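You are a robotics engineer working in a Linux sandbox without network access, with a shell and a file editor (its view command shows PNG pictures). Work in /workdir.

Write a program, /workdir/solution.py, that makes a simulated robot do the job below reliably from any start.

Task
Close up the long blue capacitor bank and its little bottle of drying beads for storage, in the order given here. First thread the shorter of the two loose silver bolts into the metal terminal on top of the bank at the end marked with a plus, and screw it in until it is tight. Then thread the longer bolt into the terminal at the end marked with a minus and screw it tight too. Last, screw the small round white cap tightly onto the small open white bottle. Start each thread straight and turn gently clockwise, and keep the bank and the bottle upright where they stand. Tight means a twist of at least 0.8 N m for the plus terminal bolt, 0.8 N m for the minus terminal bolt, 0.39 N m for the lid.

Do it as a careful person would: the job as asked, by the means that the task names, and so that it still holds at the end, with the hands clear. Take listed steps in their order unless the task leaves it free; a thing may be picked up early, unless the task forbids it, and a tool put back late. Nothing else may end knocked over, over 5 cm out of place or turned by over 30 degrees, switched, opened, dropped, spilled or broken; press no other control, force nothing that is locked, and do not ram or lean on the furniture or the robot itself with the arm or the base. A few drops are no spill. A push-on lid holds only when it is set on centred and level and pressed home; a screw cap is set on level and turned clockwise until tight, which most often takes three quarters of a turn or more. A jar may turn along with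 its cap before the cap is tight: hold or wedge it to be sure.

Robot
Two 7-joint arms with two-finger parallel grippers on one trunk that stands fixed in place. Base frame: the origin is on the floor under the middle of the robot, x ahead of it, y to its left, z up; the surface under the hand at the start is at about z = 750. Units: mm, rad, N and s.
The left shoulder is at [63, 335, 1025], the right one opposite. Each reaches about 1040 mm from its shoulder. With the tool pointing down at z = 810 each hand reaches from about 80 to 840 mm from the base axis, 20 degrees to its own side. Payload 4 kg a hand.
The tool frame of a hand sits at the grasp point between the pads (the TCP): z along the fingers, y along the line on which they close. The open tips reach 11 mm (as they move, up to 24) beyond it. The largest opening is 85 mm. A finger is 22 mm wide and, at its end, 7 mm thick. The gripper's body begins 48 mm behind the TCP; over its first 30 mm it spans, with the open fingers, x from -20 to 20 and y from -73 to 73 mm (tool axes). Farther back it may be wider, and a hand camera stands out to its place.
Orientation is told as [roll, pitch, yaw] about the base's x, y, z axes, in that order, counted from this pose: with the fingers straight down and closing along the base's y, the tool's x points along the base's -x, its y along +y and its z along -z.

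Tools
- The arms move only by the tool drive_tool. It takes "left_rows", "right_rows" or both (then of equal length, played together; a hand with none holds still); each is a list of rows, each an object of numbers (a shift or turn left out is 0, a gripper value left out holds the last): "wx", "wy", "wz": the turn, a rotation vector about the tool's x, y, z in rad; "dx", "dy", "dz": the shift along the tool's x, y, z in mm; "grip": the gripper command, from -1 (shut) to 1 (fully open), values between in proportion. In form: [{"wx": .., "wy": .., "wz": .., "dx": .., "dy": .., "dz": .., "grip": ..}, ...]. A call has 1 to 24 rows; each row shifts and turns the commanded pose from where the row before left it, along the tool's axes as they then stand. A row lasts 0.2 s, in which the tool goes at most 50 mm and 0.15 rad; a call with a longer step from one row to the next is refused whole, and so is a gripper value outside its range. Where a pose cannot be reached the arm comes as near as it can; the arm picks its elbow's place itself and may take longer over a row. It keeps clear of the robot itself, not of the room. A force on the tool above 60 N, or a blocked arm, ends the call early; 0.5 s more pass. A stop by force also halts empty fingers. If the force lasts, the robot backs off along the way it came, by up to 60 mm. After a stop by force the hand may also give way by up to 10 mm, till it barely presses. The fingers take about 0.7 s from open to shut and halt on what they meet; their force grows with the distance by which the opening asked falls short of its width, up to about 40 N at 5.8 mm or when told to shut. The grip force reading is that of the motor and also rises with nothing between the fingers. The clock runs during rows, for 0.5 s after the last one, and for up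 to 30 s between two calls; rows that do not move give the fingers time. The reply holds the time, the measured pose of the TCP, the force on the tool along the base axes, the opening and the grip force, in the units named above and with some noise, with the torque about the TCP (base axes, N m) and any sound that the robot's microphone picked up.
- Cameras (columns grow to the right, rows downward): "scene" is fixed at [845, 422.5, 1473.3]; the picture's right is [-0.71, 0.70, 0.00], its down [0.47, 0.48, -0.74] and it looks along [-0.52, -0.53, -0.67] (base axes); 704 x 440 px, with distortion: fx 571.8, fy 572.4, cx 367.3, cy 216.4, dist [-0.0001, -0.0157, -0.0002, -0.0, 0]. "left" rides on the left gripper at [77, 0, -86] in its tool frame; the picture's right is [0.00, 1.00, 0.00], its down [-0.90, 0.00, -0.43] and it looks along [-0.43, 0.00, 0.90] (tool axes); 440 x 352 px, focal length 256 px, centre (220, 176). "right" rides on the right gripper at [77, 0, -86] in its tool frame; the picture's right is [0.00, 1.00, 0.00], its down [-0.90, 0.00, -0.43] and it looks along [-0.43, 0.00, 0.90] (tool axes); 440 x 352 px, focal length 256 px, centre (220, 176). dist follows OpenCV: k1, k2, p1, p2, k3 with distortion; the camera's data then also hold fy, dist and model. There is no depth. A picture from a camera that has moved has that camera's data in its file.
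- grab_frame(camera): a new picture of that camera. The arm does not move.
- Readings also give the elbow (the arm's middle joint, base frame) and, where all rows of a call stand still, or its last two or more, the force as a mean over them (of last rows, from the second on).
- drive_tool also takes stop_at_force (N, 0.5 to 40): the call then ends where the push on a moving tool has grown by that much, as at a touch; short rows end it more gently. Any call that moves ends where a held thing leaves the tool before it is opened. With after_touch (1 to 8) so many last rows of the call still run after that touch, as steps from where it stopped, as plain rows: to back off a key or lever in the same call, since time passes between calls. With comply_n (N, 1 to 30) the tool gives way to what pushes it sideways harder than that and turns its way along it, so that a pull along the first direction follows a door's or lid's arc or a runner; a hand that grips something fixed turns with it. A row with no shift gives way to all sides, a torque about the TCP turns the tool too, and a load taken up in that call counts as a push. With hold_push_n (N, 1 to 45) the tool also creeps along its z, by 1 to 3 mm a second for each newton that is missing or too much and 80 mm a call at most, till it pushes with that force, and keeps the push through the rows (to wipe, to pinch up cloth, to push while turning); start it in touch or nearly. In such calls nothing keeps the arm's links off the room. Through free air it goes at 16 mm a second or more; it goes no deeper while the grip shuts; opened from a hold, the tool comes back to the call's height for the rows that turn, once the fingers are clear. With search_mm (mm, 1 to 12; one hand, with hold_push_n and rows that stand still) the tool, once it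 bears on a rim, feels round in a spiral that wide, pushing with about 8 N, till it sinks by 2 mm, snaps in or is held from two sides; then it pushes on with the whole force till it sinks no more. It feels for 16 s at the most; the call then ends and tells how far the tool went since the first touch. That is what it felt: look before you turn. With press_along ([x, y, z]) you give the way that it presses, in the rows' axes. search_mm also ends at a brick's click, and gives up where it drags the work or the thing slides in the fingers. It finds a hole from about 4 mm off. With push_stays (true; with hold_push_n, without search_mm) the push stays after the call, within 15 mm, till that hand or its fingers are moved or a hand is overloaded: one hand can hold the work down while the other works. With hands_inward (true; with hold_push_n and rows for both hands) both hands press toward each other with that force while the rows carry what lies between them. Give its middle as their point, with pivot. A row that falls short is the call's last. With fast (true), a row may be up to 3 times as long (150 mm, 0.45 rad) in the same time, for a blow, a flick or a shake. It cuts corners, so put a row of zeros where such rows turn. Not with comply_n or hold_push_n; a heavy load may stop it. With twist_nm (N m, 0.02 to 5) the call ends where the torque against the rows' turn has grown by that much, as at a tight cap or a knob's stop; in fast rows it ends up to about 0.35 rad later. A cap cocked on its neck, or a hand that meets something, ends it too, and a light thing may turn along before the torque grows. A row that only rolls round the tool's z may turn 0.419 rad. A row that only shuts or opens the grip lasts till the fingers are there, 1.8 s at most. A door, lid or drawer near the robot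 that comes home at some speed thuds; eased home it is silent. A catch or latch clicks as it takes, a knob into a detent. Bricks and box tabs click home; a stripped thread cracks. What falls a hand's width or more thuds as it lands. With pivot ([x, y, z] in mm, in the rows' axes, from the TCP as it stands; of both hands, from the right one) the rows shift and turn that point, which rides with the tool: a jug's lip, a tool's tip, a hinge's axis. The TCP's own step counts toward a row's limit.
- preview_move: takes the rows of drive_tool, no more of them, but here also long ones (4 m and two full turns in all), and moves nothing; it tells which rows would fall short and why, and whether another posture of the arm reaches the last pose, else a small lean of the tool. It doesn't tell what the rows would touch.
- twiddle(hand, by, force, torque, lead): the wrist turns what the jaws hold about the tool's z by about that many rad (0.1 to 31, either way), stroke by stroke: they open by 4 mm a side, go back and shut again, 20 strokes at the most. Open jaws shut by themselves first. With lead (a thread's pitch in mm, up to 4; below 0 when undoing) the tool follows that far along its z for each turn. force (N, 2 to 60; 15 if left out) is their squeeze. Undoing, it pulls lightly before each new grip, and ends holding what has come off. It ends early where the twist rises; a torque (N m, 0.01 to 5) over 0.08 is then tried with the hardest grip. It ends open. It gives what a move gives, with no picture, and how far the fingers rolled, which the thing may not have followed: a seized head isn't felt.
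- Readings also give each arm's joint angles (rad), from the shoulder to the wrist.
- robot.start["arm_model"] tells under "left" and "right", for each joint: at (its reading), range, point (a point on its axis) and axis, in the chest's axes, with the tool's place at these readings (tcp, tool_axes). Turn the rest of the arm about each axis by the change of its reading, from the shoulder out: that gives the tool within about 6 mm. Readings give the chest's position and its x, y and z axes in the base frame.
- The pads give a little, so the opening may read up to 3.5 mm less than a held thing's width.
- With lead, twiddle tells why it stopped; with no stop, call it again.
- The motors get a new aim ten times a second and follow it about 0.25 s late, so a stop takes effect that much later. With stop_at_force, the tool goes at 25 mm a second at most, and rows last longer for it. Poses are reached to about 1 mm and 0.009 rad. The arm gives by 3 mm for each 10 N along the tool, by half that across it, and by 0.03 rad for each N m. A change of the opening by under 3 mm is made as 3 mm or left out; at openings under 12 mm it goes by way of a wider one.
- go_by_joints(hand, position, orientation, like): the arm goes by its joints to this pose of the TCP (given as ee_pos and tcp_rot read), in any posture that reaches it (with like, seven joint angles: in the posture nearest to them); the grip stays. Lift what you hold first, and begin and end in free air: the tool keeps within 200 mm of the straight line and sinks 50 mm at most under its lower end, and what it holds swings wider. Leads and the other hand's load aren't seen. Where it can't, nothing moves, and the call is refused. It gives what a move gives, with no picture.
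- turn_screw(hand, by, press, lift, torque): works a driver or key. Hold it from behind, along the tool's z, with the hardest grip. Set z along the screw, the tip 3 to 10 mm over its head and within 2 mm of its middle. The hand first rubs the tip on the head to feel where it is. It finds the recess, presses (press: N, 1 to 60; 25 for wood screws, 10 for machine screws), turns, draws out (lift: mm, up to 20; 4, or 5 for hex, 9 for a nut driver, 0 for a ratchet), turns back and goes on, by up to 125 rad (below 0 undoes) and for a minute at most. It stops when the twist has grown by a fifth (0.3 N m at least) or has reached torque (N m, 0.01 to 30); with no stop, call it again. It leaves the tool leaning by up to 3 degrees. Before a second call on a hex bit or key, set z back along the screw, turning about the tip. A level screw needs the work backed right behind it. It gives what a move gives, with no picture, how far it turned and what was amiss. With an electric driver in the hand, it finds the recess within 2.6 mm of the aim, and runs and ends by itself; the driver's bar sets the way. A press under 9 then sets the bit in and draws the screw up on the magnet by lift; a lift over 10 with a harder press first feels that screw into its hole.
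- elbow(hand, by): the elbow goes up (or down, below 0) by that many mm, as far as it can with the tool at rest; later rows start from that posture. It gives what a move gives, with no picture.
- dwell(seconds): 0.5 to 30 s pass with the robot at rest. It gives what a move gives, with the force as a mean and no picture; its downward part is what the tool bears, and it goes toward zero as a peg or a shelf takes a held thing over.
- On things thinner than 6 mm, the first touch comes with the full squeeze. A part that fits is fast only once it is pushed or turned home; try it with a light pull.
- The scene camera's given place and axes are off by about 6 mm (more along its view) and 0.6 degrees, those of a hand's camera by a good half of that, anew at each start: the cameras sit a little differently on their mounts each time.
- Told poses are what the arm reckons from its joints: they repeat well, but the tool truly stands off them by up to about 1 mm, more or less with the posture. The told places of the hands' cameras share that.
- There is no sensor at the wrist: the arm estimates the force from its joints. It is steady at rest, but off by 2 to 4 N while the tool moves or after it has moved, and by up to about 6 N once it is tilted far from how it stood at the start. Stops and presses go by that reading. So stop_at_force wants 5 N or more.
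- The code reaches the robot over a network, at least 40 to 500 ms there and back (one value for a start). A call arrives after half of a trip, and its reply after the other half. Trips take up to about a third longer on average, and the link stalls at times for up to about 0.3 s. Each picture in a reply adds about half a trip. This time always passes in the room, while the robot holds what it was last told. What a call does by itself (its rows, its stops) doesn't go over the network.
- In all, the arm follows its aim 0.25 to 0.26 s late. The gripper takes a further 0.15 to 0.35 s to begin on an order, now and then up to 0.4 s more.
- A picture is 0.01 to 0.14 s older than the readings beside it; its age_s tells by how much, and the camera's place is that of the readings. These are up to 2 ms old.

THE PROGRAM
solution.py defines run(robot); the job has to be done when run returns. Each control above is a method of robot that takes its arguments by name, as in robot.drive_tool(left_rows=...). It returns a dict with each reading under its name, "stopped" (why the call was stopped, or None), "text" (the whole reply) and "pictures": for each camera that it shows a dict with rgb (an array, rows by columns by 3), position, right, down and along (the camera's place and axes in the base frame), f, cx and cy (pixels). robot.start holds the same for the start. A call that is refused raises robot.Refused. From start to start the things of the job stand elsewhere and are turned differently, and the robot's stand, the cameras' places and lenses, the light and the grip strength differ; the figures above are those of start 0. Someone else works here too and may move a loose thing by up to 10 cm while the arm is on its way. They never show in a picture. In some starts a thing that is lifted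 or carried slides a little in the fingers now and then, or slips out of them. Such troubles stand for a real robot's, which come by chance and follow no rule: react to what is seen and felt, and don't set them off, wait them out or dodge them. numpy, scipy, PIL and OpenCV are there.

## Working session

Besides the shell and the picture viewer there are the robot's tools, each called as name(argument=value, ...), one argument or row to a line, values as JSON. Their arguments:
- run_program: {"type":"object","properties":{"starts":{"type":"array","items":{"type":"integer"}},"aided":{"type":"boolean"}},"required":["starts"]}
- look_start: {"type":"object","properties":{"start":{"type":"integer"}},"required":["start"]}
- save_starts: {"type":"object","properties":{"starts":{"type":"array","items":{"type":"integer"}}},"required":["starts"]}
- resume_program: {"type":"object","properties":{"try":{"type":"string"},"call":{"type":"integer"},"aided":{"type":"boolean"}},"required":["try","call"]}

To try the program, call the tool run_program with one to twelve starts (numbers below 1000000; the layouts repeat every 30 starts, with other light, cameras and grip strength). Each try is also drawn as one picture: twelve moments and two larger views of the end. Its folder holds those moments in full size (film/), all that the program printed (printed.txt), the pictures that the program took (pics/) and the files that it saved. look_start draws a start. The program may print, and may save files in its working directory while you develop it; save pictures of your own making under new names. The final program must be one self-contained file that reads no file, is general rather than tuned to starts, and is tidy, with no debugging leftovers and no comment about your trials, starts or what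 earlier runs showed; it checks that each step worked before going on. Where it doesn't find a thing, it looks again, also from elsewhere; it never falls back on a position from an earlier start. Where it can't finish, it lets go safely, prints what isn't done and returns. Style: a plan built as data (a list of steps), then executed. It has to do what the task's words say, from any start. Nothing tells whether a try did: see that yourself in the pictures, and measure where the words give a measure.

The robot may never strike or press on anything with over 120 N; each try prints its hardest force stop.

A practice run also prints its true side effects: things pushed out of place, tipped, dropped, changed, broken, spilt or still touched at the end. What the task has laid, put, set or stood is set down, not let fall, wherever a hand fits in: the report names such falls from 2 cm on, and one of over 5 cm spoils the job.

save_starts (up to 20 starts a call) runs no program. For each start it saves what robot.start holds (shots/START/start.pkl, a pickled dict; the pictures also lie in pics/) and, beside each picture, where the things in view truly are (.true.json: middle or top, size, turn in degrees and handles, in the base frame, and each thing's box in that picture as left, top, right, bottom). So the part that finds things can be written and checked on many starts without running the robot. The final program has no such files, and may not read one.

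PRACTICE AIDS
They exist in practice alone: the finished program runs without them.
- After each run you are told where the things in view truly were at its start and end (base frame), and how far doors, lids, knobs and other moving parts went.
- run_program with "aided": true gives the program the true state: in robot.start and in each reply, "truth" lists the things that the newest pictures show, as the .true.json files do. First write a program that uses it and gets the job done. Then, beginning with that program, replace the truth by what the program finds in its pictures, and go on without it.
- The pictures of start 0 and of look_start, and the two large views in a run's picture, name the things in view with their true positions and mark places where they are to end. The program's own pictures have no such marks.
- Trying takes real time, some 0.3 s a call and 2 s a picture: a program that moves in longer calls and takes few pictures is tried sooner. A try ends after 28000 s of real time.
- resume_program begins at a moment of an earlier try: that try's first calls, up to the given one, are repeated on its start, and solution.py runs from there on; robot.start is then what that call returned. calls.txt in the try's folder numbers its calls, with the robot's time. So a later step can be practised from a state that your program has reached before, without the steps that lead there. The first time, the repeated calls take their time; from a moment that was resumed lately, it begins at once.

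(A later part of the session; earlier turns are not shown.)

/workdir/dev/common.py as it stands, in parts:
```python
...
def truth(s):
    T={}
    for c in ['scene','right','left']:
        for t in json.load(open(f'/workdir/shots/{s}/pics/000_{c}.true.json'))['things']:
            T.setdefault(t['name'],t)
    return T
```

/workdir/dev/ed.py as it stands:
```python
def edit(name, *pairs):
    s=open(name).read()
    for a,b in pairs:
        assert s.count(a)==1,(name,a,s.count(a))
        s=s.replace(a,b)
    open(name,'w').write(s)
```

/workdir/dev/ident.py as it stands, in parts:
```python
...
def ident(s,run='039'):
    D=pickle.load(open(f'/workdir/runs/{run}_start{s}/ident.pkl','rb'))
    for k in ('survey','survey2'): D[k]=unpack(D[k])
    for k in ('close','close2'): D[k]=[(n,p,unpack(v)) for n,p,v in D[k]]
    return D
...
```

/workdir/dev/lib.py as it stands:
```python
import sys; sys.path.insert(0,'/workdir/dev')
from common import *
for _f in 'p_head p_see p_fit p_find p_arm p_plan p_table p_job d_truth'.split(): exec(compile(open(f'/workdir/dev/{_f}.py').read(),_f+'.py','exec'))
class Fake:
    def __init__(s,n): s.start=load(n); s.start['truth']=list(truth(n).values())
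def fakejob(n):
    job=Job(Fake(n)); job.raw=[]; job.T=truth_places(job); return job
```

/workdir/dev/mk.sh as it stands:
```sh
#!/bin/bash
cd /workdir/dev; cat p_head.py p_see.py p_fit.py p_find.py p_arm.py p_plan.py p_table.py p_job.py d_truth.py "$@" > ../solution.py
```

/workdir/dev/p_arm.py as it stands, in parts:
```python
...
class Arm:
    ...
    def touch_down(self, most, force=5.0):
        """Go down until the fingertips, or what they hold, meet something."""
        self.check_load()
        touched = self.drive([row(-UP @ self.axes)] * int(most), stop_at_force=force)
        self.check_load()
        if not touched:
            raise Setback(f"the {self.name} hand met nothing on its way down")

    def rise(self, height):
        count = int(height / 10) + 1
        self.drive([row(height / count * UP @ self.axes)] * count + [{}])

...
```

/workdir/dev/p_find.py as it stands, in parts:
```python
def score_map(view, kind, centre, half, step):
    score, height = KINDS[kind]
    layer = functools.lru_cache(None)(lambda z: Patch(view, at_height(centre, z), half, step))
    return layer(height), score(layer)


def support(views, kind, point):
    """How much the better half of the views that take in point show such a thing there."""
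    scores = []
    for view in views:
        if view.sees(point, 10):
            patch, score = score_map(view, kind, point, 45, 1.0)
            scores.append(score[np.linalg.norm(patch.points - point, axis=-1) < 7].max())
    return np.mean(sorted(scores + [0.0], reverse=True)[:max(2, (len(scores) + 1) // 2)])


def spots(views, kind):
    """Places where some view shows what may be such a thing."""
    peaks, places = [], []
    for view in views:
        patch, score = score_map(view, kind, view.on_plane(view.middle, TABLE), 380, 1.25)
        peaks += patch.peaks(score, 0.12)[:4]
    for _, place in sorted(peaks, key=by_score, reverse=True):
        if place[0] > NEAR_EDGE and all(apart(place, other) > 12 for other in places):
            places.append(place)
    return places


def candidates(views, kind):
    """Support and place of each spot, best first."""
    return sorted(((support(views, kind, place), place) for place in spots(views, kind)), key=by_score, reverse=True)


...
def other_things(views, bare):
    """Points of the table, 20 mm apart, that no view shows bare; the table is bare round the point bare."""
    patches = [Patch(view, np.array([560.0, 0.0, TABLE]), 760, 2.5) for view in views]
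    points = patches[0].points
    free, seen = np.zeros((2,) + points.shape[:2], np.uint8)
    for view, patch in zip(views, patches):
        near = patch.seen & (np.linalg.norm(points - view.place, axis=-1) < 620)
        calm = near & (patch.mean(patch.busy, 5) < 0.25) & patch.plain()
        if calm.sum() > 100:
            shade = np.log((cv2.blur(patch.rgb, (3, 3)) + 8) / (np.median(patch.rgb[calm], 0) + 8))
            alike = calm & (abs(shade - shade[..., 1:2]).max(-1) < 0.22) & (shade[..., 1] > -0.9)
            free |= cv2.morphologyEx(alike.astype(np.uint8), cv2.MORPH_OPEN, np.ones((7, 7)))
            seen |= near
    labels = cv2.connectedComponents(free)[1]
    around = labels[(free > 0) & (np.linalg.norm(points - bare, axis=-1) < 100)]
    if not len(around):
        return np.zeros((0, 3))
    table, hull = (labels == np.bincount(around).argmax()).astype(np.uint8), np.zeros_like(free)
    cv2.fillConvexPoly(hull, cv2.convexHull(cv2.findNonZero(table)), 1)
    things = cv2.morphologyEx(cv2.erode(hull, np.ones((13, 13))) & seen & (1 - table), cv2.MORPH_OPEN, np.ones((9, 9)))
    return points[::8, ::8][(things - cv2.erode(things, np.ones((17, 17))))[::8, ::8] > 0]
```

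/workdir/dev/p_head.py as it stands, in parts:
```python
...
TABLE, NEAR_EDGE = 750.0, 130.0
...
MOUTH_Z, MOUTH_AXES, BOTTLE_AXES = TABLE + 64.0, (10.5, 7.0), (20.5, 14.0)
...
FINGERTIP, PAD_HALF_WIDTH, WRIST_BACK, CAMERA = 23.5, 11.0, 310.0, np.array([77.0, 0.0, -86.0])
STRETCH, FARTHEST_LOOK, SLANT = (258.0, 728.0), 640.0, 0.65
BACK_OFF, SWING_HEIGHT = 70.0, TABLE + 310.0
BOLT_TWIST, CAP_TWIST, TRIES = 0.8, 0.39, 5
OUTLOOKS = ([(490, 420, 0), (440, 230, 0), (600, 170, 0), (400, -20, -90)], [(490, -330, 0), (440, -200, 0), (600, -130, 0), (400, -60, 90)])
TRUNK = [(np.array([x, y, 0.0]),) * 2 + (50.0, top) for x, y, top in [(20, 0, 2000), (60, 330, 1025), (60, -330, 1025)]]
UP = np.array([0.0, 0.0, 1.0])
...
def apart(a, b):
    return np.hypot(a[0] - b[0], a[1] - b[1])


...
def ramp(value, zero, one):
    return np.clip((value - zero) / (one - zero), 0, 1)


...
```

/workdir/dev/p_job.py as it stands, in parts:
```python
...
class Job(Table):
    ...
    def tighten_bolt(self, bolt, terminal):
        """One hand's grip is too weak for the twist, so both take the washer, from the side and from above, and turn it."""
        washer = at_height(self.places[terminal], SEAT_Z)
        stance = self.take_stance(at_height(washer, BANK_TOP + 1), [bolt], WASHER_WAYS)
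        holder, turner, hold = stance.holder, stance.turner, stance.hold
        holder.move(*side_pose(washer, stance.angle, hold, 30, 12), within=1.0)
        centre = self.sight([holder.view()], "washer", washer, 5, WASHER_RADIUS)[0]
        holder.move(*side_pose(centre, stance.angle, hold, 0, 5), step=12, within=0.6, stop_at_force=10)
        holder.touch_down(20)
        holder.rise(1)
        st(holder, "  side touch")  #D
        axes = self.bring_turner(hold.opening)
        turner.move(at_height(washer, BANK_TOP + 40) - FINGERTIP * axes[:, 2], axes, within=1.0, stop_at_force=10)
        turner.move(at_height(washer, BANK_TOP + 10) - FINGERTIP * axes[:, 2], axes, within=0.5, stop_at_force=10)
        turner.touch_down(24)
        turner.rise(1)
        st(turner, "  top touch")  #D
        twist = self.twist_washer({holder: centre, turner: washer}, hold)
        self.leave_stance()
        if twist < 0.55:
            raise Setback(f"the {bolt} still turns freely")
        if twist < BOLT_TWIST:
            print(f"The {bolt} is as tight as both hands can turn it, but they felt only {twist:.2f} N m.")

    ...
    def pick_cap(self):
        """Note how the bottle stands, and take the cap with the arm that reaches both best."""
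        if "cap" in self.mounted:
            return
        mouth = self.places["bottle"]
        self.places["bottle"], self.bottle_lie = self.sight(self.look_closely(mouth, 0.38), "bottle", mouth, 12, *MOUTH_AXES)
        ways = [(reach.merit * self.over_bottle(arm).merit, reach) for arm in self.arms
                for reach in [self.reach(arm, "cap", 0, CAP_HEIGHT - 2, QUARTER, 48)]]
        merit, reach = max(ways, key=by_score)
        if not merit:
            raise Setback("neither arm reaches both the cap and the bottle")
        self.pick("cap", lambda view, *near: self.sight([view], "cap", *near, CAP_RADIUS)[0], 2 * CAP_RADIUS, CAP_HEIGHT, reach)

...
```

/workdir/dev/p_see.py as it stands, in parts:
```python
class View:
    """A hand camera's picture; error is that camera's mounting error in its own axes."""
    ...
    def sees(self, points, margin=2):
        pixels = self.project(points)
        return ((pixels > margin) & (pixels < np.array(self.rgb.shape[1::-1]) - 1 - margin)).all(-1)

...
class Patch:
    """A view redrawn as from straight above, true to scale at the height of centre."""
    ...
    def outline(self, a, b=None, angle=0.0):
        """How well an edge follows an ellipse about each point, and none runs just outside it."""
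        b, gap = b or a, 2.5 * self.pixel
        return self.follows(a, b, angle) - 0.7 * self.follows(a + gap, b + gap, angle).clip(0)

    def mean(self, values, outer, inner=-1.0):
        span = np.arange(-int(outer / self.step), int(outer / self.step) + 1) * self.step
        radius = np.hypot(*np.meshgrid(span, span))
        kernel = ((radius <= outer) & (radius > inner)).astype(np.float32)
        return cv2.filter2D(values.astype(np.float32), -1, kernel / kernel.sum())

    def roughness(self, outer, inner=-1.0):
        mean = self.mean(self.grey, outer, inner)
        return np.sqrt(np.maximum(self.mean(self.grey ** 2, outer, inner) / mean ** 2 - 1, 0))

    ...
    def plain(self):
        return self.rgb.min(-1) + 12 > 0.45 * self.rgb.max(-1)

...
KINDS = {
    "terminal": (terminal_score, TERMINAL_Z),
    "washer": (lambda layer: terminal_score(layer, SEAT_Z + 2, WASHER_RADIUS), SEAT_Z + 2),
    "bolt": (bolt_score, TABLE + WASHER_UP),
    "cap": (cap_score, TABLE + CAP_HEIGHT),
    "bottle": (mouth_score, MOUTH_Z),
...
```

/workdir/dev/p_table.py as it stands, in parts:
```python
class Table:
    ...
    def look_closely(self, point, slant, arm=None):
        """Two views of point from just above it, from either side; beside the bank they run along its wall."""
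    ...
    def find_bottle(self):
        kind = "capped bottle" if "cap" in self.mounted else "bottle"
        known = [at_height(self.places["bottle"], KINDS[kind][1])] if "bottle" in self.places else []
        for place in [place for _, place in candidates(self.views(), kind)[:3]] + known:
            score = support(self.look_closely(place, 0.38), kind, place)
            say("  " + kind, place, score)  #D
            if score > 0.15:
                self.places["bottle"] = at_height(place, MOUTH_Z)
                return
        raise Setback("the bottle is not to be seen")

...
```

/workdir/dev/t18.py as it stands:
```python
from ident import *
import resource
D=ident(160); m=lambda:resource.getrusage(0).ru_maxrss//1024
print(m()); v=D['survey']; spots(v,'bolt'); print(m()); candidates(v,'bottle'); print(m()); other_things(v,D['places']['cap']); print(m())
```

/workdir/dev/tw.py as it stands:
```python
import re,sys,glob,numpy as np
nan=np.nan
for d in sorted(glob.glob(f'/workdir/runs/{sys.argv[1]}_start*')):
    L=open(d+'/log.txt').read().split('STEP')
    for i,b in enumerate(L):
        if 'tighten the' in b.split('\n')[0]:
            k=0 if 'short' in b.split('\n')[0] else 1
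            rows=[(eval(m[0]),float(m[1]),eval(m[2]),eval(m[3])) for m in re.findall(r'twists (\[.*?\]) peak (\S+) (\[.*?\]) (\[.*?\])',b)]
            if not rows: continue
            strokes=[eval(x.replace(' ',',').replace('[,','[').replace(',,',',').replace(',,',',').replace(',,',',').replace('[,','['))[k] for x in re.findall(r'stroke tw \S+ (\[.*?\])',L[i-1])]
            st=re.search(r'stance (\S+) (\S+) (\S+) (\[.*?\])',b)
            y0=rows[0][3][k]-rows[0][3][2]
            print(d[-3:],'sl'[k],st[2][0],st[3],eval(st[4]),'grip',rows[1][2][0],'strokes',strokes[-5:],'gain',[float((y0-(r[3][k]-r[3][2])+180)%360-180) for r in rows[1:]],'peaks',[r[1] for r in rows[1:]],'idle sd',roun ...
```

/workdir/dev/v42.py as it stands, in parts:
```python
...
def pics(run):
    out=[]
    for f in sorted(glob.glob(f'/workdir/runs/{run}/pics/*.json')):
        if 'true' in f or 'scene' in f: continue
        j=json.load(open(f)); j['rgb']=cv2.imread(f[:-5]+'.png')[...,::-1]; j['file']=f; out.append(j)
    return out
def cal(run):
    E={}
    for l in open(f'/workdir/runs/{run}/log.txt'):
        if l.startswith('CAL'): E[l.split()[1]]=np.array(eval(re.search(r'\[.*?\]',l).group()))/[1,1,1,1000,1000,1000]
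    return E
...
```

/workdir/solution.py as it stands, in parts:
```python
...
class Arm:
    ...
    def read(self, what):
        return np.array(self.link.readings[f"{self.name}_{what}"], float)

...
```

View /tmp/a.png

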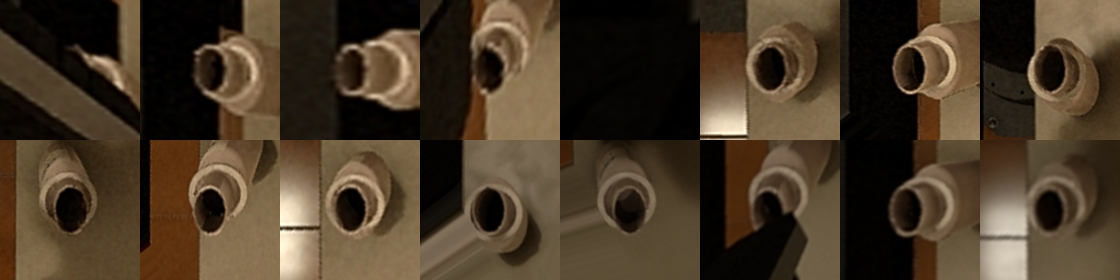

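```bash
cd /workdir/dev; python - <<'E'
from ed import edit
edit('p_find.py',('''    patches = [Patch(view, np.array([560.0, 0.0, TABLE]), 760, 2.5) for view in views]
    points = patches[0].points
    free, seen = np.zeros((2,) + points.shape[:2], np.uint8)
    for view, patch in zip(views, patches):
        near''','''    free = seen = np.uint8(0)
    for view in views:
        patch = Patch(view, np.array([560.0, 0.0, TABLE]), 760, 2.5)
        points = patch.points
        near'''),
('''            free |= cv2.morphologyEx(alike.astype(np.uint8), cv2.MORPH_OPEN, np.ones((7, 7)))
            seen |= near
''','''            free = free | cv2.morphologyEx(alike.astype(np.uint8), cv2.MORPH_OPEN, np.ones((7, 7)))
            seen = seen | near
    if not free.any():
        return np.zeros((0, 3))
'''))
edit('p_job.py',('''        turner.touch_down(24)
        turner.rise(1)
''','''        turner.touch_down(24)
        turner.rise(1.6)
'''))
E
python t18.py
cat > t20.py <<'E'
from v42 import *
import ident, multiprocessing as mp
def mouth2(layer):
    patch = layer(MOUTH_Z)
    oval = np.max([patch.outline(*MOUTH_AXES, angle) for angle in np.arange(8) * np.pi / 8], 0)
    darker = patch.mean(patch.grey, 5) / patch.mean(patch.grey, 15, 11.5)
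    return (oval * ramp(darker, 0.7, 0.4) * (0.5+0.5*ramp(patch.roughness(16, 12), 0.45, 0.25))
            * ramp(patch.mean(patch.plain(), 16, 11), 0.6, 0.9))
KINDS['b2']=(mouth2,MOUTH_Z)
def one(a):
    r,s=a
    if r=='039': vs=ident.ident(s)['survey']
    else:
        run=f'040_start{s}'; E=cal(run); vs=[View(j,E['left' if 'left' in j['file'][-12:] else 'right']) for j in pics(run)[:10]]
    p=np.array(truth(s%30)['silica gel bottle']['centre'])
    return s,p[:2],[[(round(float(sc),2),'T' if apart(q,p)<8 else tuple(q[:2].astype(int).tolist())) for sc,q in candidates(vs,k)[:3]] for k in ('bottle','b2')]
if __name__=='__main__':
    for o in mp.Pool(2).imap(one,[('040',s) for s in range(180,192)]+[('039',s) for s in (163,165,168,172,175)]): print(*o)
E
OMP_NUM_THREADS=1 python t20.py | sed 's/, /,/g'
```

```text
204
338
338
338
180 [533. 185.] [[(0.54,'T'),(0.2,(670,168)),(0.18,(662,211))],[(0.54,'T'),(0.28,(669,161)),(0.22,(783,200))]]
181 [455. 327.] [[(0.71,'T'),(0.19,(788,204)),(0.19,(846,367))],[(0.71,'T'),(0.27,(668,161)),(0.25,(788,204))]]
182 [547. 227.] [[(0.58,'T'),(0.22,(707,215)),(0.16,(895,363))],[(0.58,'T'),(0.28,(706,215)),(0.22,(746,-265))]]
183 [504. 385.] [[(0.65,'T'),(0.17,(705,172)),(0.17,(890,318))],[(0.66,'T'),(0.24,(705,172)),(0.24,(738,176))]]
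184 [299. 257.] [[(0.18,(788,148)),(0.14,(847,311)),(0.14,(692,217))],[(0.28,(788,148)),(0.23,(709,-287)),(0.21,(703,-313))]]
185 [259. 183.] [[(0.18,(750,154)),(0.14,(620,169)),(0.13,(809,315))],[(0.3,(750,154)),(0.22,(664,-314)),(0.2,(620,169))]]
186 [373. 249.] [[(0.64,'T'),(0.19,(660,173)),(0.17,(918,-61))],[(0.64,'T'),(0.24,(660,173)),(0.23,(785,158))]]
187 [303. 324.] [[(0.6,'T'),(0.25,(788,75)),(0.16,(672,41))],[(0.62,'T'),(0.31,(788,75)),(0.21,(672,41))]]
188 [513. 392.] [[(0.66,'T'),(0.23,(833,127)),(0.16,(887,329))],[(0.67,'T'),(0.28,(833,127)),(0.19,(888,329))]]
189 [489. 160.] [[(0.63,'T'),(0.2,(871,-82)),(0.18,(749,154))],[(0.63,'T'),(0.24,(749,154)),(0.22,(746,93))]]
190 [457. 418.] [[(0.73,'T'),(0.2,(715,127)),(0.19,(703,169))],[(0.73,'T'),(0.24,(703,169)),(0.21,(828,156))]]
191 [433. 247.] [[(0.7,'T'),(0.21,(707,171)),(0.2,(714,117))],[(0.71,'T'),(0.29,(714,117)),(0.26,(706,172))]]
163 [306.  13.] [[(0.4,'T'),(0.17,(787,53)),(0.16,(847,215))],[(0.45,'T'),(0.29,(787,53)),(0.19,(849,215))]]
165 [338. 441.] [[(0.67,'T'),(0.15,(736,126)),(0.13,(797,321))],[(0.68,'T'),(0.25,(798,321)),(0.22,(736,126))]]
168 [371. 342.] [[(0.59,'T'),(0.15,(687,258)),(0.13,(693,-269))],[(0.61,'T'),(0.24,(786,203)),(0.24,(701,-264))]]
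172 [399. 238.] [[(0.61,'T'),(0.16,(876,-57)),(0.12,(803,318))],[(0.63,'T'),(0.25,(803,318)),(0.19,(664,-285))]]
175 [309. 406.] [[(0.66,'T'),(0.24,(745,129)),(0.16,(874,-48))],[(0.66,'T'),(0.38,(745,129)),(0.2,(809,339))]]
```

```bash
cd /workdir/dev; cat > t20.py <<'E'
from v42 import *
import ident, multiprocessing as mp
def support2(views, kind, point):
    scores=[0.0,0.0]
    for view in sorted((v for v in views if v.sees(point,10)),key=lambda v:apart(v.place,point)/(v.place[2]-point[2]))[:3]:
        patch, score = score_map(view, kind, point, 45, 1.0)
        scores.append(score[np.linalg.norm(patch.points - point, axis=-1) < 7].max())
    return np.mean(sorted(scores)[-2:])
def one(a):
    r,s=a
    if r=='039': vs=ident.ident(s)['survey']
    else:
        run=f'040_start{s}'; E=cal(run); vs=[View(j,E['left' if 'left' in j['file'][-12:] else 'right']) for j in pics(run)[:10]]
    P=fakejob(s%30).places; out=[]
    for kind,names in (('bottle',['bottle']),('cap',['cap']),('terminal',['plus','minus'])):
        S=spots(vs,kind)
        for f in (support,support2):
            sc=[(f(vs,kind,q),min(apart(q,P[n]) for n in names)<9) for q in S]
            t=sorted([a for a,b in sc if b]+[0,0])[-len(names)]
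            out.append('%.2f/%.2f'%(t,max([a for a,b in sc if not b]+[0])))
        out.append('|')
    return s,*out
if __name__=='__main__':
    for o in mp.Pool(2).imap(one,[('040',s) for s in range(180,192)]+[('039',s) for s in (163,165,168,172,175)]): print(*o)
E
OMP_NUM_THREADS=1 python t20.py | sed 's/, /,/g'
```

```text
180 0.54/0.20 0.56/0.20 | 0.84/0.18 0.83/0.24 | 0.72/0.26 0.73/0.26 |
181 0.71/0.19 0.71/0.19 | 0.79/0.18 0.77/0.20 | 0.72/0.24 0.74/0.23 |
182 0.58/0.22 0.57/0.16 | 0.79/0.21 0.79/0.25 | 0.63/0.26 0.63/0.18 |
183 0.65/0.17 0.56/0.17 | 0.79/0.18 0.74/0.18 | 0.42/0.27 0.42/0.27 |
184 0.00/0.18 0.00/0.18 | 0.76/0.18 0.73/0.19 | 0.70/0.26 0.72/0.21 |
185 0.00/0.18 0.00/0.18 | 0.75/0.24 0.72/0.24 | 0.71/0.19 0.74/0.21 |
186 0.64/0.19 0.61/0.17 | 0.82/0.22 0.76/0.22 | 0.73/0.19 0.73/0.24 |
187 0.60/0.25 0.61/0.25 | 0.82/0.19 0.82/0.22 | 0.65/0.23 0.68/0.22 |
188 0.66/0.23 0.58/0.23 | 0.83/0.18 0.78/0.19 | 0.65/0.28 0.65/0.28 |
189 0.63/0.20 0.58/0.20 | 0.78/0.22 0.72/0.22 | 0.72/0.20 0.78/0.21 |
190 0.73/0.20 0.71/0.19 | 0.82/0.22 0.83/0.19 | 0.53/0.21 0.53/0.26 |
191 0.70/0.21 0.66/0.20 | 0.81/0.22 0.79/0.22 | 0.69/0.22 0.69/0.22 |
163 0.40/0.17 0.48/0.17 | 0.79/0.25 0.69/0.25 | 0.67/0.24 0.40/0.23 |
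165 0.67/0.15 0.68/0.13 | 0.79/0.20 0.70/0.21 | 0.42/0.22 0.42/0.19 |
168 0.59/0.15 0.56/0.15 | 0.78/0.19 0.66/0.20 | 0.68/0.30 0.74/0.29 |
172 0.61/0.16 0.59/0.16 | 0.72/0.21 0.69/0.21 | 0.60/0.24 0.65/0.22 |
175 0.66/0.24 0.67/0.24 | 0.74/0.19 0.64/0.20 | 0.60/0.21 0.63/0.22 |
```

```bash
cd /workdir/dev; python - <<'E'
from ed import edit
s=open('p_find.py').read()
a=s.index('def support('); b=s.index('def spots(')
s=s[:a]+'''def support(views, kind, point):
    """How much the better two of the three steepest views of point show such a thing there."""
    views = sorted((view for view in views if view.sees(point, 10)), key=lambda view: apart(view.place, point) / (view.place - point)[2])
    scores = [0.0, 0.0]
    for view in views[:3]:
        patch, score = score_map(view, kind, point, 45, 1.0)
        scores.append(score[np.linalg.norm(patch.points - point, axis=-1) < 7].max())
    return np.mean(sorted(scores)[-2:])


'''+s[b:]
open('p_find.py','w').write(s)
edit('p_head.py',('''OUTLOOKS = ([(490, 420, 0), (440, 230, 0), (600, 170, 0), (400, -20, -90)], [(490, -330, 0), (440, -200, 0), (600, -130, 0), (400, -60, 90)])
''','''OUTLOOKS = ([(490, 420, 0), (330, 280, -90), (440, 230, 0), (600, 170, 0), (400, -20, -90)],
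            [(490, -330, 0), (330, -280, 90), (440, -200, 0), (600, -130, 0), (400, -60, 90)])
'''),('STRETCH, FARTHEST_LOOK, SLANT = (258.0, 728.0), 640.0, 0.65','STRETCH, FARTHEST_LOOK, SLANT, STEEP = (258.0, 728.0), 640.0, 0.65, 0.2'))
edit('p_table.py',('self.look_closely(place, 0.38)','self.look_closely(place, STEEP)'))
edit('p_job.py',('self.look_closely(mouth, 0.38)','self.look_closely(mouth, STEEP)'))
E
sed -i "s/def extra(o): return \[l for l in o\['text'\].split('\\\\n') if l and not l.startswith((/&'stops so far',/" d_truth.py; grep -n "def extra" d_truth.py | cut -c1-160; ./mk.sh; python -m py_compile ../solution.py
cat > sumry.sh <<'E'
#!/bin/bash
cd /workdir/runs; for d in $1_start*; do echo "== $d $(grep -E "SETBACK|touch slid|bottle turned|ahead" $d/log.txt | sed -E 's/\[[^]]*\] yaw.*//' | awk '{printf "%s|", $0}' | sed -E 's/ +/ /g' | cut -c1-420) slips:$(grep -c 'left the tool' $d/trace.txt)"; done
python /workdir/dev/tw.py $1 | sed -E 's/strokes \[[^]]*\] //; s/idle.*//; s/\.0//g; s/, /,/g'
E
chmod +x sumry.sh
```

```text
27:def extra(o): return [l for l in o['text'].split('\n') if l and not l.startswith(('stops so far','left_','right_','chest','t:','left joints allow','right joi
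```

run_program(
  starts=[212,215,217,221,192,193,194,195,196,197,198,199],
  aided=true,
)

```text
start 212: the program ran to its end; ended at 1564 s after 747 calls; force stops 1, the hardest at 61 N; side effects: gel bottle was pushed out of place; picture: runs/042_start212/film.png
truly, at the start (base frame, mm): supercapacitor bank middle [536.0, -39.0, 821.0], turned -104.0 degrees; silica gel bottle middle [547.0, 227.0, 782.0], turned -113.0 degrees; plus terminal bolt middle [430.0, -130.0, 776.0], turned 90.0 degrees; plus terminal nut middle [430.0, -130.0, 765.0], turned to 90.0 degrees (shut 0.0, open 7862.0); plus terminal washer middle [430.0, -130.0, 758.0], slid to -0.2 (shut 0.0, open 27.0); lid middle [420.0, 170.0, 756.0], turned 90.0 degrees; minus terminal bolt middle [430.0, 30.0, 784.0], turned 90.0 degrees; minus terminal nut middle [430.0, 30.0, 765.0], turned to 90.0 degrees (shut 0.0, open 12470.0); minus terminal washer middle [430.0, 30.0, 758.0], slid to -0.2 (shut 0.0, open 43.0); insulating tape middle [670.0, 200.0, 759.0], turned 90.0 degrees; steel parts dish middle [700.0, 395.0, 771.0], turned 90.0 degrees
truly, at the end (base frame, mm): supercapacitor bank middle [535.0, -37.0, 821.0], turned -105.0 degrees; silica gel bottle middle [422.0, 169.0, 782.0], turned -125.0 degrees; black box lid middle [676.0, -534.0, 813.0], turned 105.0 degrees; black storage box middle [676.0, -534.0, 789.0], turned 105.0 degrees; disc case lid middle [678.0, -540.0, 760.0], turned to -0.0 degrees (shut 0.0, open 175.0); clear disc case middle [678.0, -540.0, 754.0], turned 105.0 degrees; offcut of white wire middle [744.0, -718.0, 778.0]; steel parts dish middle [700.0, 395.0, 771.0], turned 90.0 degrees; minus terminal bolt middle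 [492.0, -199.0, 919.0], turned 172.0 degrees; minus terminal nut middle [492.0, -199.0, 900.0], turned to 90.0 degrees (shut 0.0, open 12470.0); disc spindle middle [764.0, -670.0, 804.0], turned 90.0 degrees; minus terminal washer middle [492.0, -199.0, 894.0], slid to -0.1 (shut 0.0, open 43.0)
truly, parts that move: plus terminal nut turns from 0 (shut) to 7862 (open) degrees: 90 at the start, 90 to 90 on the way, 90 at the end; plus terminal washer slides from 0 (shut) to 27 (open) mm: -0.2 at the start, -0.2 to -0 on the way, -0.1 at the end; minus terminal nut turns from 0 (shut) to 12470 (open) degrees: 90 at the start, 90 to 90 on the way, 90 at the end; minus terminal washer slides from 0 (shut) to 43 (open) mm: -0.2 at the start, -0.2 to -0 on the way, -0.1 at the end; disc case lid turns from 0 (shut) to 175 (open) degrees: -0 at the start, -0 to -0 on the way, -0 at the end; black probe-end clip lever turns from 0 (shut) to 38 (open) degrees: 3.1 at the start, 3.1 to 3.1 on the way, 3.1 at the end; multimeter hold button slides from 0 (shut) to 2 (open) mm: -0 at the start, -0 to -0 on the way, -0 at the end; multimeter range dial turns from 0 (shut) to 180 (open) degrees: 54 at the start, 54 to 54 on the way, 54 at the end
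Could not set the cap on the bottle: the cap does not go over the neck.
Could not find the cap: the cap is not to be seen.
Could not find the cap: the cap is not to be seen.
Could not find the cap: the cap is not to be seen.
Could not find the cap: the cap is not to be seen.
Could not find the cap: the cap is not to be seen.
Not done: find the cap; find the bank; find the bottle; find the long bolt; find the short bolt; note what else is on the table; pick up the cap; set the cap on the bottle; take hold of the bottle; screw the cap tight.

start 215: the program ran to its end; ended at 1670 s after 743 calls; force stops 0; side effects: none; picture: runs/042_start215/film.png
truly, at the start (base frame, mm): supercapacitor bank middle [453.0, -117.0, 821.0], turned -112.0 degrees; silica gel bottle middle [259.0, 183.0, 782.0], turned -91.0 degrees; plus terminal bolt middle [330.0, -180.0, 776.0], turned 90.0 degrees; plus terminal washer middle [330.0, -180.0, 758.0], slid to -0.2 (shut 0.0, open 27.0); minus terminal bolt middle [330.0, -20.0, 784.0], turned 90.0 degrees; lid middle [320.0, 120.0, 756.0], turned 90.0 degrees; minus terminal nut middle [330.0, -20.0, 765.0], turned to 90.0 degrees (shut 0.0, open 12470.0); minus terminal washer middle [330.0, -20.0, 758.0], slid to -0.2 (shut 0.0, open 43.0); insulating tape middle [570.0, 150.0, 759.0], turned 90.0 degrees; nine-volt battery middle [668.0, 165.0, 774.0], turned 75.0 degrees; steel parts dish middle [600.0, 345.0, 771.0], turned 90.0 degrees; nine-volt battery middle [680.0, 115.0, 774.0], turned 100.0 degrees; round battery middle [665.0, 241.0, 757.0], turned 78.0 degrees
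truly, at the end (base frame, mm): supercapacitor bank middle [453.0, -115.0, 821.0], turned -113.0 degrees; silica gel bottle middle [258.0, 184.0, 782.0], turned -108.0 degrees; black box lid middle [576.0, -584.0, 813.0], turned 105.0 degrees; pen pot middle [545.0, 570.0, 799.0], turned 90.0 degrees; black storage box middle [576.0, -584.0, 789.0], turned 105.0 degrees; disc case lid middle [578.0, -590.0, 760.0], turned to -0.0 degrees (shut 0.0, open 175.0); clear disc case middle [578.0, -590.0, 754.0], turned 105.0 degrees; blank disc middle [664.0, -720.0, 811.0], turned -150.0 degrees; minus terminal bolt middle [388.0, -270.0, 919.0], turned 150.0 degrees; shrink-wrapped pack of blank discs middle [664.0, -720.0, 782.0], turned 90.0 degrees; minus terminal nut middle [388.0, -270.0, 900.0], turned to 90.0 degrees (shut 0.0, open 12470.0); minus terminal washer middle [388.0, -270.0, 894.0], slid to -0.1 (shut 0.0, open 43.0); offcut of white wire middle [645.0, -768.0, 778.0]; disc spindle middle [664.0, -720.0, 804.0], turned 90.0 degrees; yellow duster middle [702.0, 537.0, 751.0], its own corners [[805.0, 437.0, 751.0], [804.0, 634.0, 751.0], [605.0, 634.0, 751.0], [607.0, 437.0, 752.0]], 100% lying open; steel parts dish middle [600.0, 345.0, 771.0], turned 90.0 degrees
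truly, parts that move: plus terminal washer slides from 0 (shut) to 27 (open) mm: -0.2 at the start, -0.2 to -0.1 on the way, -0.1 at the end; minus terminal nut turns from 0 (shut) to 12470 (open) degrees: 90 at the start, 90 to 90 on the way, 90 at the end; minus terminal washer slides from 0 (shut) to 43 (open) mm: -0.2 at the start, -0.2 to -0 on the way, -0.1 at the end; disc case lid turns from 0 (shut) to 175 (open) degrees: -0 at the start, -0 to -0 on the way, -0 at the end; black probe-end clip lever turns from 0 (shut) to 38 (open) degrees: 3.1 at the start, 3.1 to 3.1 on the way, 3.1 at the end; red probe-end clip lever turns from 0 (shut) to 38 (open) degrees: 3.4 at the start, 3.4 to 3.4 on the way, 3.4 at the end; multimeter range dial turns from 0 (shut) to 180 (open) degrees: 54 at the start, 54 to 54 on the way, 54 at the end; multimeter hold button slides from 0 (shut) to 2 (open) mm: -0 at the start, -0 to -0 on the way, -0 at the end
Could not find the bottle: the bottle is not to be seen.
Could not find the bottle: the bottle is not to be seen.
Could not find the bottle: the bottle is not to be seen.
Could not set the cap on the bottle: the left hand met nothing on its way down.
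Both bolts and the cap are screwed on.

start 217: the program ran to its end; ended at 1459 s after 705 calls; force stops 0; side effects: none; picture: runs/042_start217/film.png
truly, at the start (base frame, mm): supercapacitor bank middle [513.0, -166.0, 821.0], turned -176.0 degrees; silica gel bottle middle [303.0, 324.0, 782.0], turned 157.0 degrees; plus terminal bolt middle [380.0, -230.0, 776.0], turned 90.0 degrees; minus terminal bolt middle [380.0, -70.0, 784.0], turned 90.0 degrees; plus terminal washer middle [380.0, -230.0, 758.0], slid to -0.2 (shut 0.0, open 27.0); minus terminal nut middle [380.0, -70.0, 765.0], turned to 90.0 degrees (shut 0.0, open 12470.0); minus terminal washer middle [380.0, -70.0, 758.0], slid to -0.2 (shut 0.0, open 43.0); lid middle [370.0, 70.0, 756.0], turned 90.0 degrees; insulating tape middle [620.0, 100.0, 759.0], turned 90.0 degrees; steel parts dish middle [650.0, 295.0, 771.0], turned 90.0 degrees
truly, at the end (base frame, mm): supercapacitor bank middle [513.0, -166.0, 821.0], turned -177.0 degrees; silica gel bottle middle [303.0, 324.0, 782.0], turned 159.0 degrees; black box lid middle [626.0, -634.0, 813.0], turned 105.0 degrees; black storage box middle [626.0, -634.0, 789.0], turned 105.0 degrees; disc case lid middle [628.0, -640.0, 760.0], turned to -0.0 degrees (shut 0.0, open 175.0); clear disc case middle [628.0, -640.0, 754.0], turned 105.0 degrees; blank disc middle [714.0, -770.0, 811.0], turned -150.0 degrees; blank disc middle [714.0, -770.0, 809.0], turned 170.0 degrees; blank disc middle [714.0, -770.0, 807.0], turned 90.0 degrees; lid middle [303.0, 324.0, 812.0], turned -177.0 degrees; shrink-wrapped pack of blank discs middle [714.0, -770.0, 782.0], turned 90.0 degrees; black test probe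 middle [728.0, -443.0, 756.0], turned 57.0 degrees; offcut of white wire middle [695.0, -818.0, 778.0]; disc spindle middle [714.0, -770.0, 804.0], turned 90.0 degrees; red test probe middle [773.0, -502.0, 758.0], turned 89.0 degrees; black probe lead middle [772.0, -493.0, 754.0]
truly, parts that move: plus terminal washer slides from 0 (shut) to 27 (open) mm: -0.2 at the start, -0.2 to 0 on the way, -0.1 at the end; minus terminal nut turns from 0 (shut) to 12470 (open) degrees: 90 at the start, 90 to 90 on the way, 90 at the end; minus terminal washer slides from 0 (shut) to 43 (open) mm: -0.2 at the start, -0.2 to 0 on the way, -0.1 at the end; disc case lid turns from 0 (shut) to 175 (open) degrees: -0 at the start, -0 to -0 on the way, -0 at the end; black probe-end clip lever turns from 0 (shut) to 38 (open) degrees: 3.1 at the start, 3.1 to 3.1 on the way, 3.1 at the end; multimeter range dial turns from 0 (shut) to 180 (open) degrees: 54 at the start, 54 to 54 on the way, 54 at the end; red probe-end clip lever turns from 0 (shut) to 38 (open) degrees: 3.4 at the start, 3.4 to 3.4 on the way, 3.4 at the end; plus terminal nut turns from 0 (shut) to 7862 (open) degrees: 90 at the start, 90 to 90 on the way, 90 at the end
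Could not take hold of the bottle: the cap is not where it was.
Both bolts and the cap are screwed on.

start 221: the program ran to its end; ended at 1487 s after 607 calls; force stops 0; side effects: none; picture: runs/042_start221/film.png
truly, at the start (base frame, mm): supercapacitor bank middle [606.0, -148.0, 821.0], turned 126.0 degrees; silica gel bottle middle [433.0, 247.0, 782.0], turned -162.0 degrees; plus terminal bolt middle [430.0, -180.0, 776.0], turned 90.0 degrees; plus terminal nut middle [430.0, -180.0, 765.0], turned to 90.0 degrees (shut 0.0, open 7862.0); minus terminal bolt middle [430.0, -20.0, 784.0], turned 90.0 degrees; plus terminal washer middle [430.0, -180.0, 758.0], slid to -0.2 (shut 0.0, open 27.0); minus terminal nut middle [430.0, -20.0, 765.0], turned to 90.0 degrees (shut 0.0, open 12470.0); minus terminal washer middle [430.0, -20.0, 758.0], slid to -0.2 (shut 0.0, open 43.0); lid middle [420.0, 120.0, 756.0], turned 90.0 degrees; insulating tape middle [670.0, 150.0, 759.0], turned 90.0 degrees
truly, at the end (base frame, mm): supercapacitor bank middle [605.0, -147.0, 821.0], turned 125.0 degrees; silica gel bottle middle [431.0, 247.0, 782.0], turned -167.0 degrees; black box lid middle [676.0, -584.0, 813.0], turned 105.0 degrees; black storage box middle [676.0, -584.0, 789.0], turned 105.0 degrees; disc case lid middle [678.0, -590.0, 760.0], turned to -0.0 degrees (shut 0.0, open 175.0); clear disc case middle [678.0, -590.0, 754.0], turned 105.0 degrees; blank disc middle [763.0, -721.0, 811.0], turned -150.0 degrees; blank disc middle [763.0, -720.0, 809.0], turned 170.0 degrees; blank disc middle [763.0, -720.0, 807.0], turned 90.0 degrees; plus terminal bolt middle [696.0, -277.0, 911.0], turned -166.0 degrees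; plus terminal nut middle [696.0, -277.0, 900.0], turned to 90.0 degrees (shut 0.0, open 7862.0); plus terminal washer middle [696.0, -277.0, 894.0], slid to -0.1 (shut 0.0, open 27.0); shrink-wrapped pack of blank discs middle [764.0, -721.0, 782.0], turned 90.0 degrees; lid middle [431.0, 247.0, 812.0], turned -158.0 degrees; offcut of white wire middle [744.0, -769.0, 778.0]; disc spindle middle [764.0, -721.0, 804.0], turned 90.0 degrees
truly, parts that move: plus terminal nut turns from 0 (shut) to 7862 (open) degrees: 90 at the start, 90 to 90 on the way, 90 at the end; plus terminal washer slides from 0 (shut) to 27 (open) mm: -0.2 at the start, -0.2 to 0 on the way, -0.1 at the end; minus terminal nut turns from 0 (shut) to 12470 (open) degrees: 90 at the start, 90 to 90 on the way, 90 at the end; minus terminal washer slides from 0 (shut) to 43 (open) mm: -0.2 at the start, -0.2 to 0 on the way, -0.1 at the end; disc case lid turns from 0 (shut) to 175 (open) degrees: -0 at the start, -0 to -0 on the way, -0 at the end; black probe-end clip lever turns from 0 (shut) to 38 (open) degrees: 3.1 at the start, 3.1 to 3.1 on the way, 3.1 at the end; multimeter hold button slides from 0 (shut) to 2 (open) mm: -0 at the start, -0 to -0 on the way, -0 at the end; multimeter range dial turns from 0 (shut) to 180 (open) degrees: 54 at the start, 54 to 54 on the way, 54 at the end
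Both bolts and the cap are screwed on.

start 192: the program ran to its end; ended at 1396 s after 654 calls; force stops 0; side effects: none; picture: runs/042_start192/film.png
truly, at the start (base frame, mm): supercapacitor bank middle [528.0, -23.0, 821.0], turned 122.0 degrees; silica gel bottle middle [464.0, 424.0, 782.0], turned 163.0 degrees; plus terminal bolt middle [330.0, -130.0, 776.0], turned 90.0 degrees; minus terminal bolt middle [330.0, 30.0, 784.0], turned 90.0 degrees; plus terminal nut middle [330.0, -130.0, 765.0], turned to 90.0 degrees (shut 0.0, open 7862.0); plus terminal washer middle [330.0, -130.0, 758.0], slid to -0.2 (shut 0.0, open 27.0); minus terminal nut middle [330.0, 30.0, 765.0], turned to 90.0 degrees (shut 0.0, open 12470.0); minus terminal washer middle [330.0, 30.0, 758.0], slid to -0.2 (shut 0.0, open 43.0)
truly, at the end (base frame, mm): supercapacitor bank middle [528.0, -23.0, 821.0], turned 121.0 degrees; silica gel bottle middle [465.0, 424.0, 782.0], turned 158.0 degrees; black box lid middle [576.0, -534.0, 813.0], turned 105.0 degrees; pen pot middle [545.0, 620.0, 799.0], turned 90.0 degrees; lid middle [465.0, 424.0, 812.0], turned -117.0 degrees; disc case lid middle [578.0, -540.0, 760.0], turned to -0.0 degrees (shut 0.0, open 175.0); clear disc case middle [578.0, -540.0, 754.0], turned 105.0 degrees; offcut of white wire middle [644.0, -718.0, 778.0]; disc spindle middle [664.0, -670.0, 804.0], turned 90.0 degrees; steel parts dish middle [600.0, 395.0, 771.0], turned 90.0 degrees; yellow duster middle [702.0, 587.0, 751.0], its own corners [[805.0, 487.0, 751.0], [804.0, 684.0, 751.0], [605.0, 684.0, 751.0], [607.0, 487.0, 752.0]], 100% lying open; red test probe middle [723.0, -402.0, 758.0], turned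 89.0 degrees; black test probe middle [678.0, -343.0, 756.0], turned 57.0 degrees; black probe lead middle [722.0, -393.0, 754.0]
truly, parts that move: plus terminal nut turns from 0 (shut) to 7862 (open) degrees: 90 at the start, 90 to 90 on the way, 90 at the end; plus terminal washer slides from 0 (shut) to 27 (open) mm: -0.2 at the start, -0.2 to -0 on the way, -0.1 at the end; minus terminal nut turns from 0 (shut) to 12470 (open) degrees: 90 at the start, 90 to 90 on the way, 90 at the end; minus terminal washer slides from 0 (shut) to 43 (open) mm: -0.2 at the start, -0.2 to -0 on the way, -0.1 at the end; disc case lid turns from 0 (shut) to 175 (open) degrees: -0 at the start, -0 to -0 on the way, -0 at the end; power strip switch turns from -11 (shut) to 11 (open) degrees: -11 at the start, -11 to -11 on the way, -11 at the end; black probe-end clip lever turns from 0 (shut) to 38 (open) degrees: 3.1 at the start, 3.1 to 3.1 on the way, 3.1 at the end; multimeter hold button slides from 0 (shut) to 2 (open) mm: -0 at the start, -0 to -0 on the way, -0 at the end
The short bolt is as tight as both hands can turn it, but they felt only 0.77 N m.
Both bolts and the cap are screwed on.

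start 193: the program ran to its end; ended at 1295 s after 530 calls; force stops 0; side effects: minus bolt tipped; picture: runs/042_start193/film.png
truly, at the start (base frame, mm): supercapacitor bank middle [501.0, -180.0, 821.0], turned -1.0 degrees; silica gel bottle middle [306.0, 13.0, 782.0], turned -57.0 degrees; plus terminal bolt middle [380.0, -280.0, 776.0], turned 90.0 degrees; plus terminal nut middle [380.0, -280.0, 765.0], turned to 90.0 degrees (shut 0.0, open 7862.0); lid middle [370.0, 20.0, 756.0], turned 90.0 degrees; plus terminal washer middle [380.0, -280.0, 758.0], slid to -0.2 (shut 0.0, open 27.0); minus terminal bolt middle [380.0, -120.0, 784.0], turned 90.0 degrees; insulating tape middle [620.0, 50.0, 759.0], turned 90.0 degrees; minus terminal nut middle [380.0, -120.0, 765.0], turned to 90.0 degrees (shut 0.0, open 12470.0); minus terminal washer middle [380.0, -120.0, 758.0], slid to -0.2 (shut 0.0, open 43.0)
truly, at the end (base frame, mm): supercapacitor bank middle [499.0, -186.0, 821.0], turned 2.0 degrees; silica gel bottle middle [306.0, 13.0, 782.0], turned -57.0 degrees; black box lid middle [626.0, -684.0, 813.0], turned 105.0 degrees; pen pot middle [595.0, 470.0, 799.0], turned 90.0 degrees; black storage box middle [626.0, -684.0, 789.0], turned 105.0 degrees; disc case lid middle [628.0, -690.0, 760.0], turned to -0.0 degrees (shut 0.0, open 175.0); clear disc case middle [628.0, -690.0, 754.0], turned 105.0 degrees; black test probe middle [728.0, -493.0, 756.0], turned 57.0 degrees; red test probe middle [773.0, -552.0, 758.0], turned 89.0 degrees; black probe lead middle [772.0, -543.0, 754.0]; plus terminal bolt middle [341.0, -190.0, 911.0], turned -84.0 degrees; black probe-end clip lever middle [758.0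, -431.0, 761.0], turned to 3.1 degrees (shut 0.0, open 38.0); yellow duster middle [752.0, 437.0, 751.0], its own corners [[855.0, 337.0, 751.0], [854.0, 534.0, 751.0], [656.0, 534.0, 751.0], [657.0, 337.0, 752.0]], 100% lying open; plus terminal nut middle [341.0, -190.0, 900.0], turned to 90.0 degrees (shut 0.0, open 7862.0); plus terminal washer middle [341.0, -190.0, 894.0], slid to -0.1 (shut 0.0, open 27.0)
truly, parts that move: plus terminal nut turns from 0 (shut) to 7862 (open) degrees: 90 at the start, 90 to 90 on the way, 90 at the end; plus terminal washer slides from 0 (shut) to 27 (open) mm: -0.2 at the start, -0.2 to -0 on the way, -0.1 at the end; minus terminal nut turns from 0 (shut) to 12470 (open) degrees: 90 at the start, 90 to 90 on the way, 90 at the end; minus terminal washer slides from 0 (shut) to 43 (open) mm: -0.2 at the start, -0.2 to 0 on the way, 0 at the end; disc case lid turns from 0 (shut) to 175 (open) degrees: -0 at the start, -0 to -0 on the way, -0 at the end; red probe-end clip lever turns from 0 (shut) to 38 (open) degrees: 3.4 at the start, 3.4 to 3.4 on the way, 3.4 at the end; black probe-end clip lever turns from 0 (shut) to 38 (open) degrees: 3.1 at the start, 3.1 to 3.1 on the way, 3.1 at the end; multimeter range dial turns from 0 (shut) to 180 (open) degrees: 54 at the start, 54 to 54 on the way, 54 at the end
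Could not thread the long bolt into the minus terminal: the long bolt is askew in the fingers.
Could not find the long bolt: the long bolt is not to be seen.
Could not find the long bolt: the long bolt is not to be seen.
Could not find the long bolt: the long bolt is not to be seen.
Could not find the long bolt: the long bolt is not to be seen.
Could not find the long bolt: the long bolt is not to be seen.
Not done: find the long bolt; find the short bolt; note what else is on the table; pick up the long bolt; thread the long bolt into the minus terminal; screw the long bolt in; tighten the long bolt; pick up the cap; set the cap on the bottle; take hold of the bottle; screw the cap tight.

start 194: the program ran to its end; ended at 1959 s after 861 calls; force stops 0; side effects: none; picture: runs/042_start194/film.png
truly, at the start (base frame, mm): supercapacitor bank middle [452.0, -165.0, 821.0], turned -110.0 degrees; silica gel bottle middle [396.0, 302.0, 782.0], turned 104.0 degrees; minus terminal bolt middle [330.0, -70.0, 784.0], turned 90.0 degrees; plus terminal bolt middle [330.0, -230.0, 776.0], turned 90.0 degrees; minus terminal nut middle [330.0, -70.0, 765.0], turned to 90.0 degrees (shut 0.0, open 12470.0); minus terminal washer middle [330.0, -70.0, 758.0], slid to -0.2 (shut 0.0, open 43.0); plus terminal nut middle [330.0, -230.0, 765.0], turned to 90.0 degrees (shut 0.0, open 7862.0); plus terminal washer middle [330.0, -230.0, 758.0], slid to -0.2 (shut 0.0, open 27.0); lid middle [320.0, 70.0, 756.0], turned 90.0 degrees; steel parts dish middle [600.0, 295.0, 771.0], turned 90.0 degrees; insulating tape middle [570.0, 100.0, 759.0], turned 90.0 degrees
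truly, at the end (base frame, mm): supercapacitor bank middle [437.0, -174.0, 821.0], turned -105.0 degrees; silica gel bottle middle [398.0, 301.0, 782.0], turned 108.0 degrees; black box lid middle [576.0, -634.0, 813.0], turned 105.0 degrees; minus terminal bolt middle [394.0, -336.0, 919.0], turned 141.0 degrees; black storage box middle [576.0, -634.0, 789.0], turned 105.0 degrees; minus terminal nut middle [394.0, -336.0, 900.0], turned to 90.0 degrees (shut 0.0, open 12470.0); minus terminal washer middle [394.0, -336.0, 894.0], slid to -0.0 (shut 0.0, open 43.0); disc case lid middle [578.0, -640.0, 760.0], turned to -0.0 degrees (shut 0.0, open 175.0); clear disc case middle [578.0, -640.0, 754.0], turned 105.0 degrees; lid middle [398.0, 301.0, 812.0], turned -131.0 degrees; black test probe middle [678.0, -443.0, 756.0], turned 57.0 degrees; black probe lead middle [722.0, -493.0, 754.0]; red probe-end clip lever middle [724.0, -433.0, 764.0], turned to 3.4 degrees (shut 0.0, open 38.0); red probe-end clip middle [727.0, -430.0, 758.0], turned -95.0 degrees; black probe-end clip lever middle [708.0, -381.0, 761.0], turned to 3.1 degrees (shut 0.0, open 38.0); steel parts dish middle [600.0, 295.0, 771.0], turned 90.0 degrees
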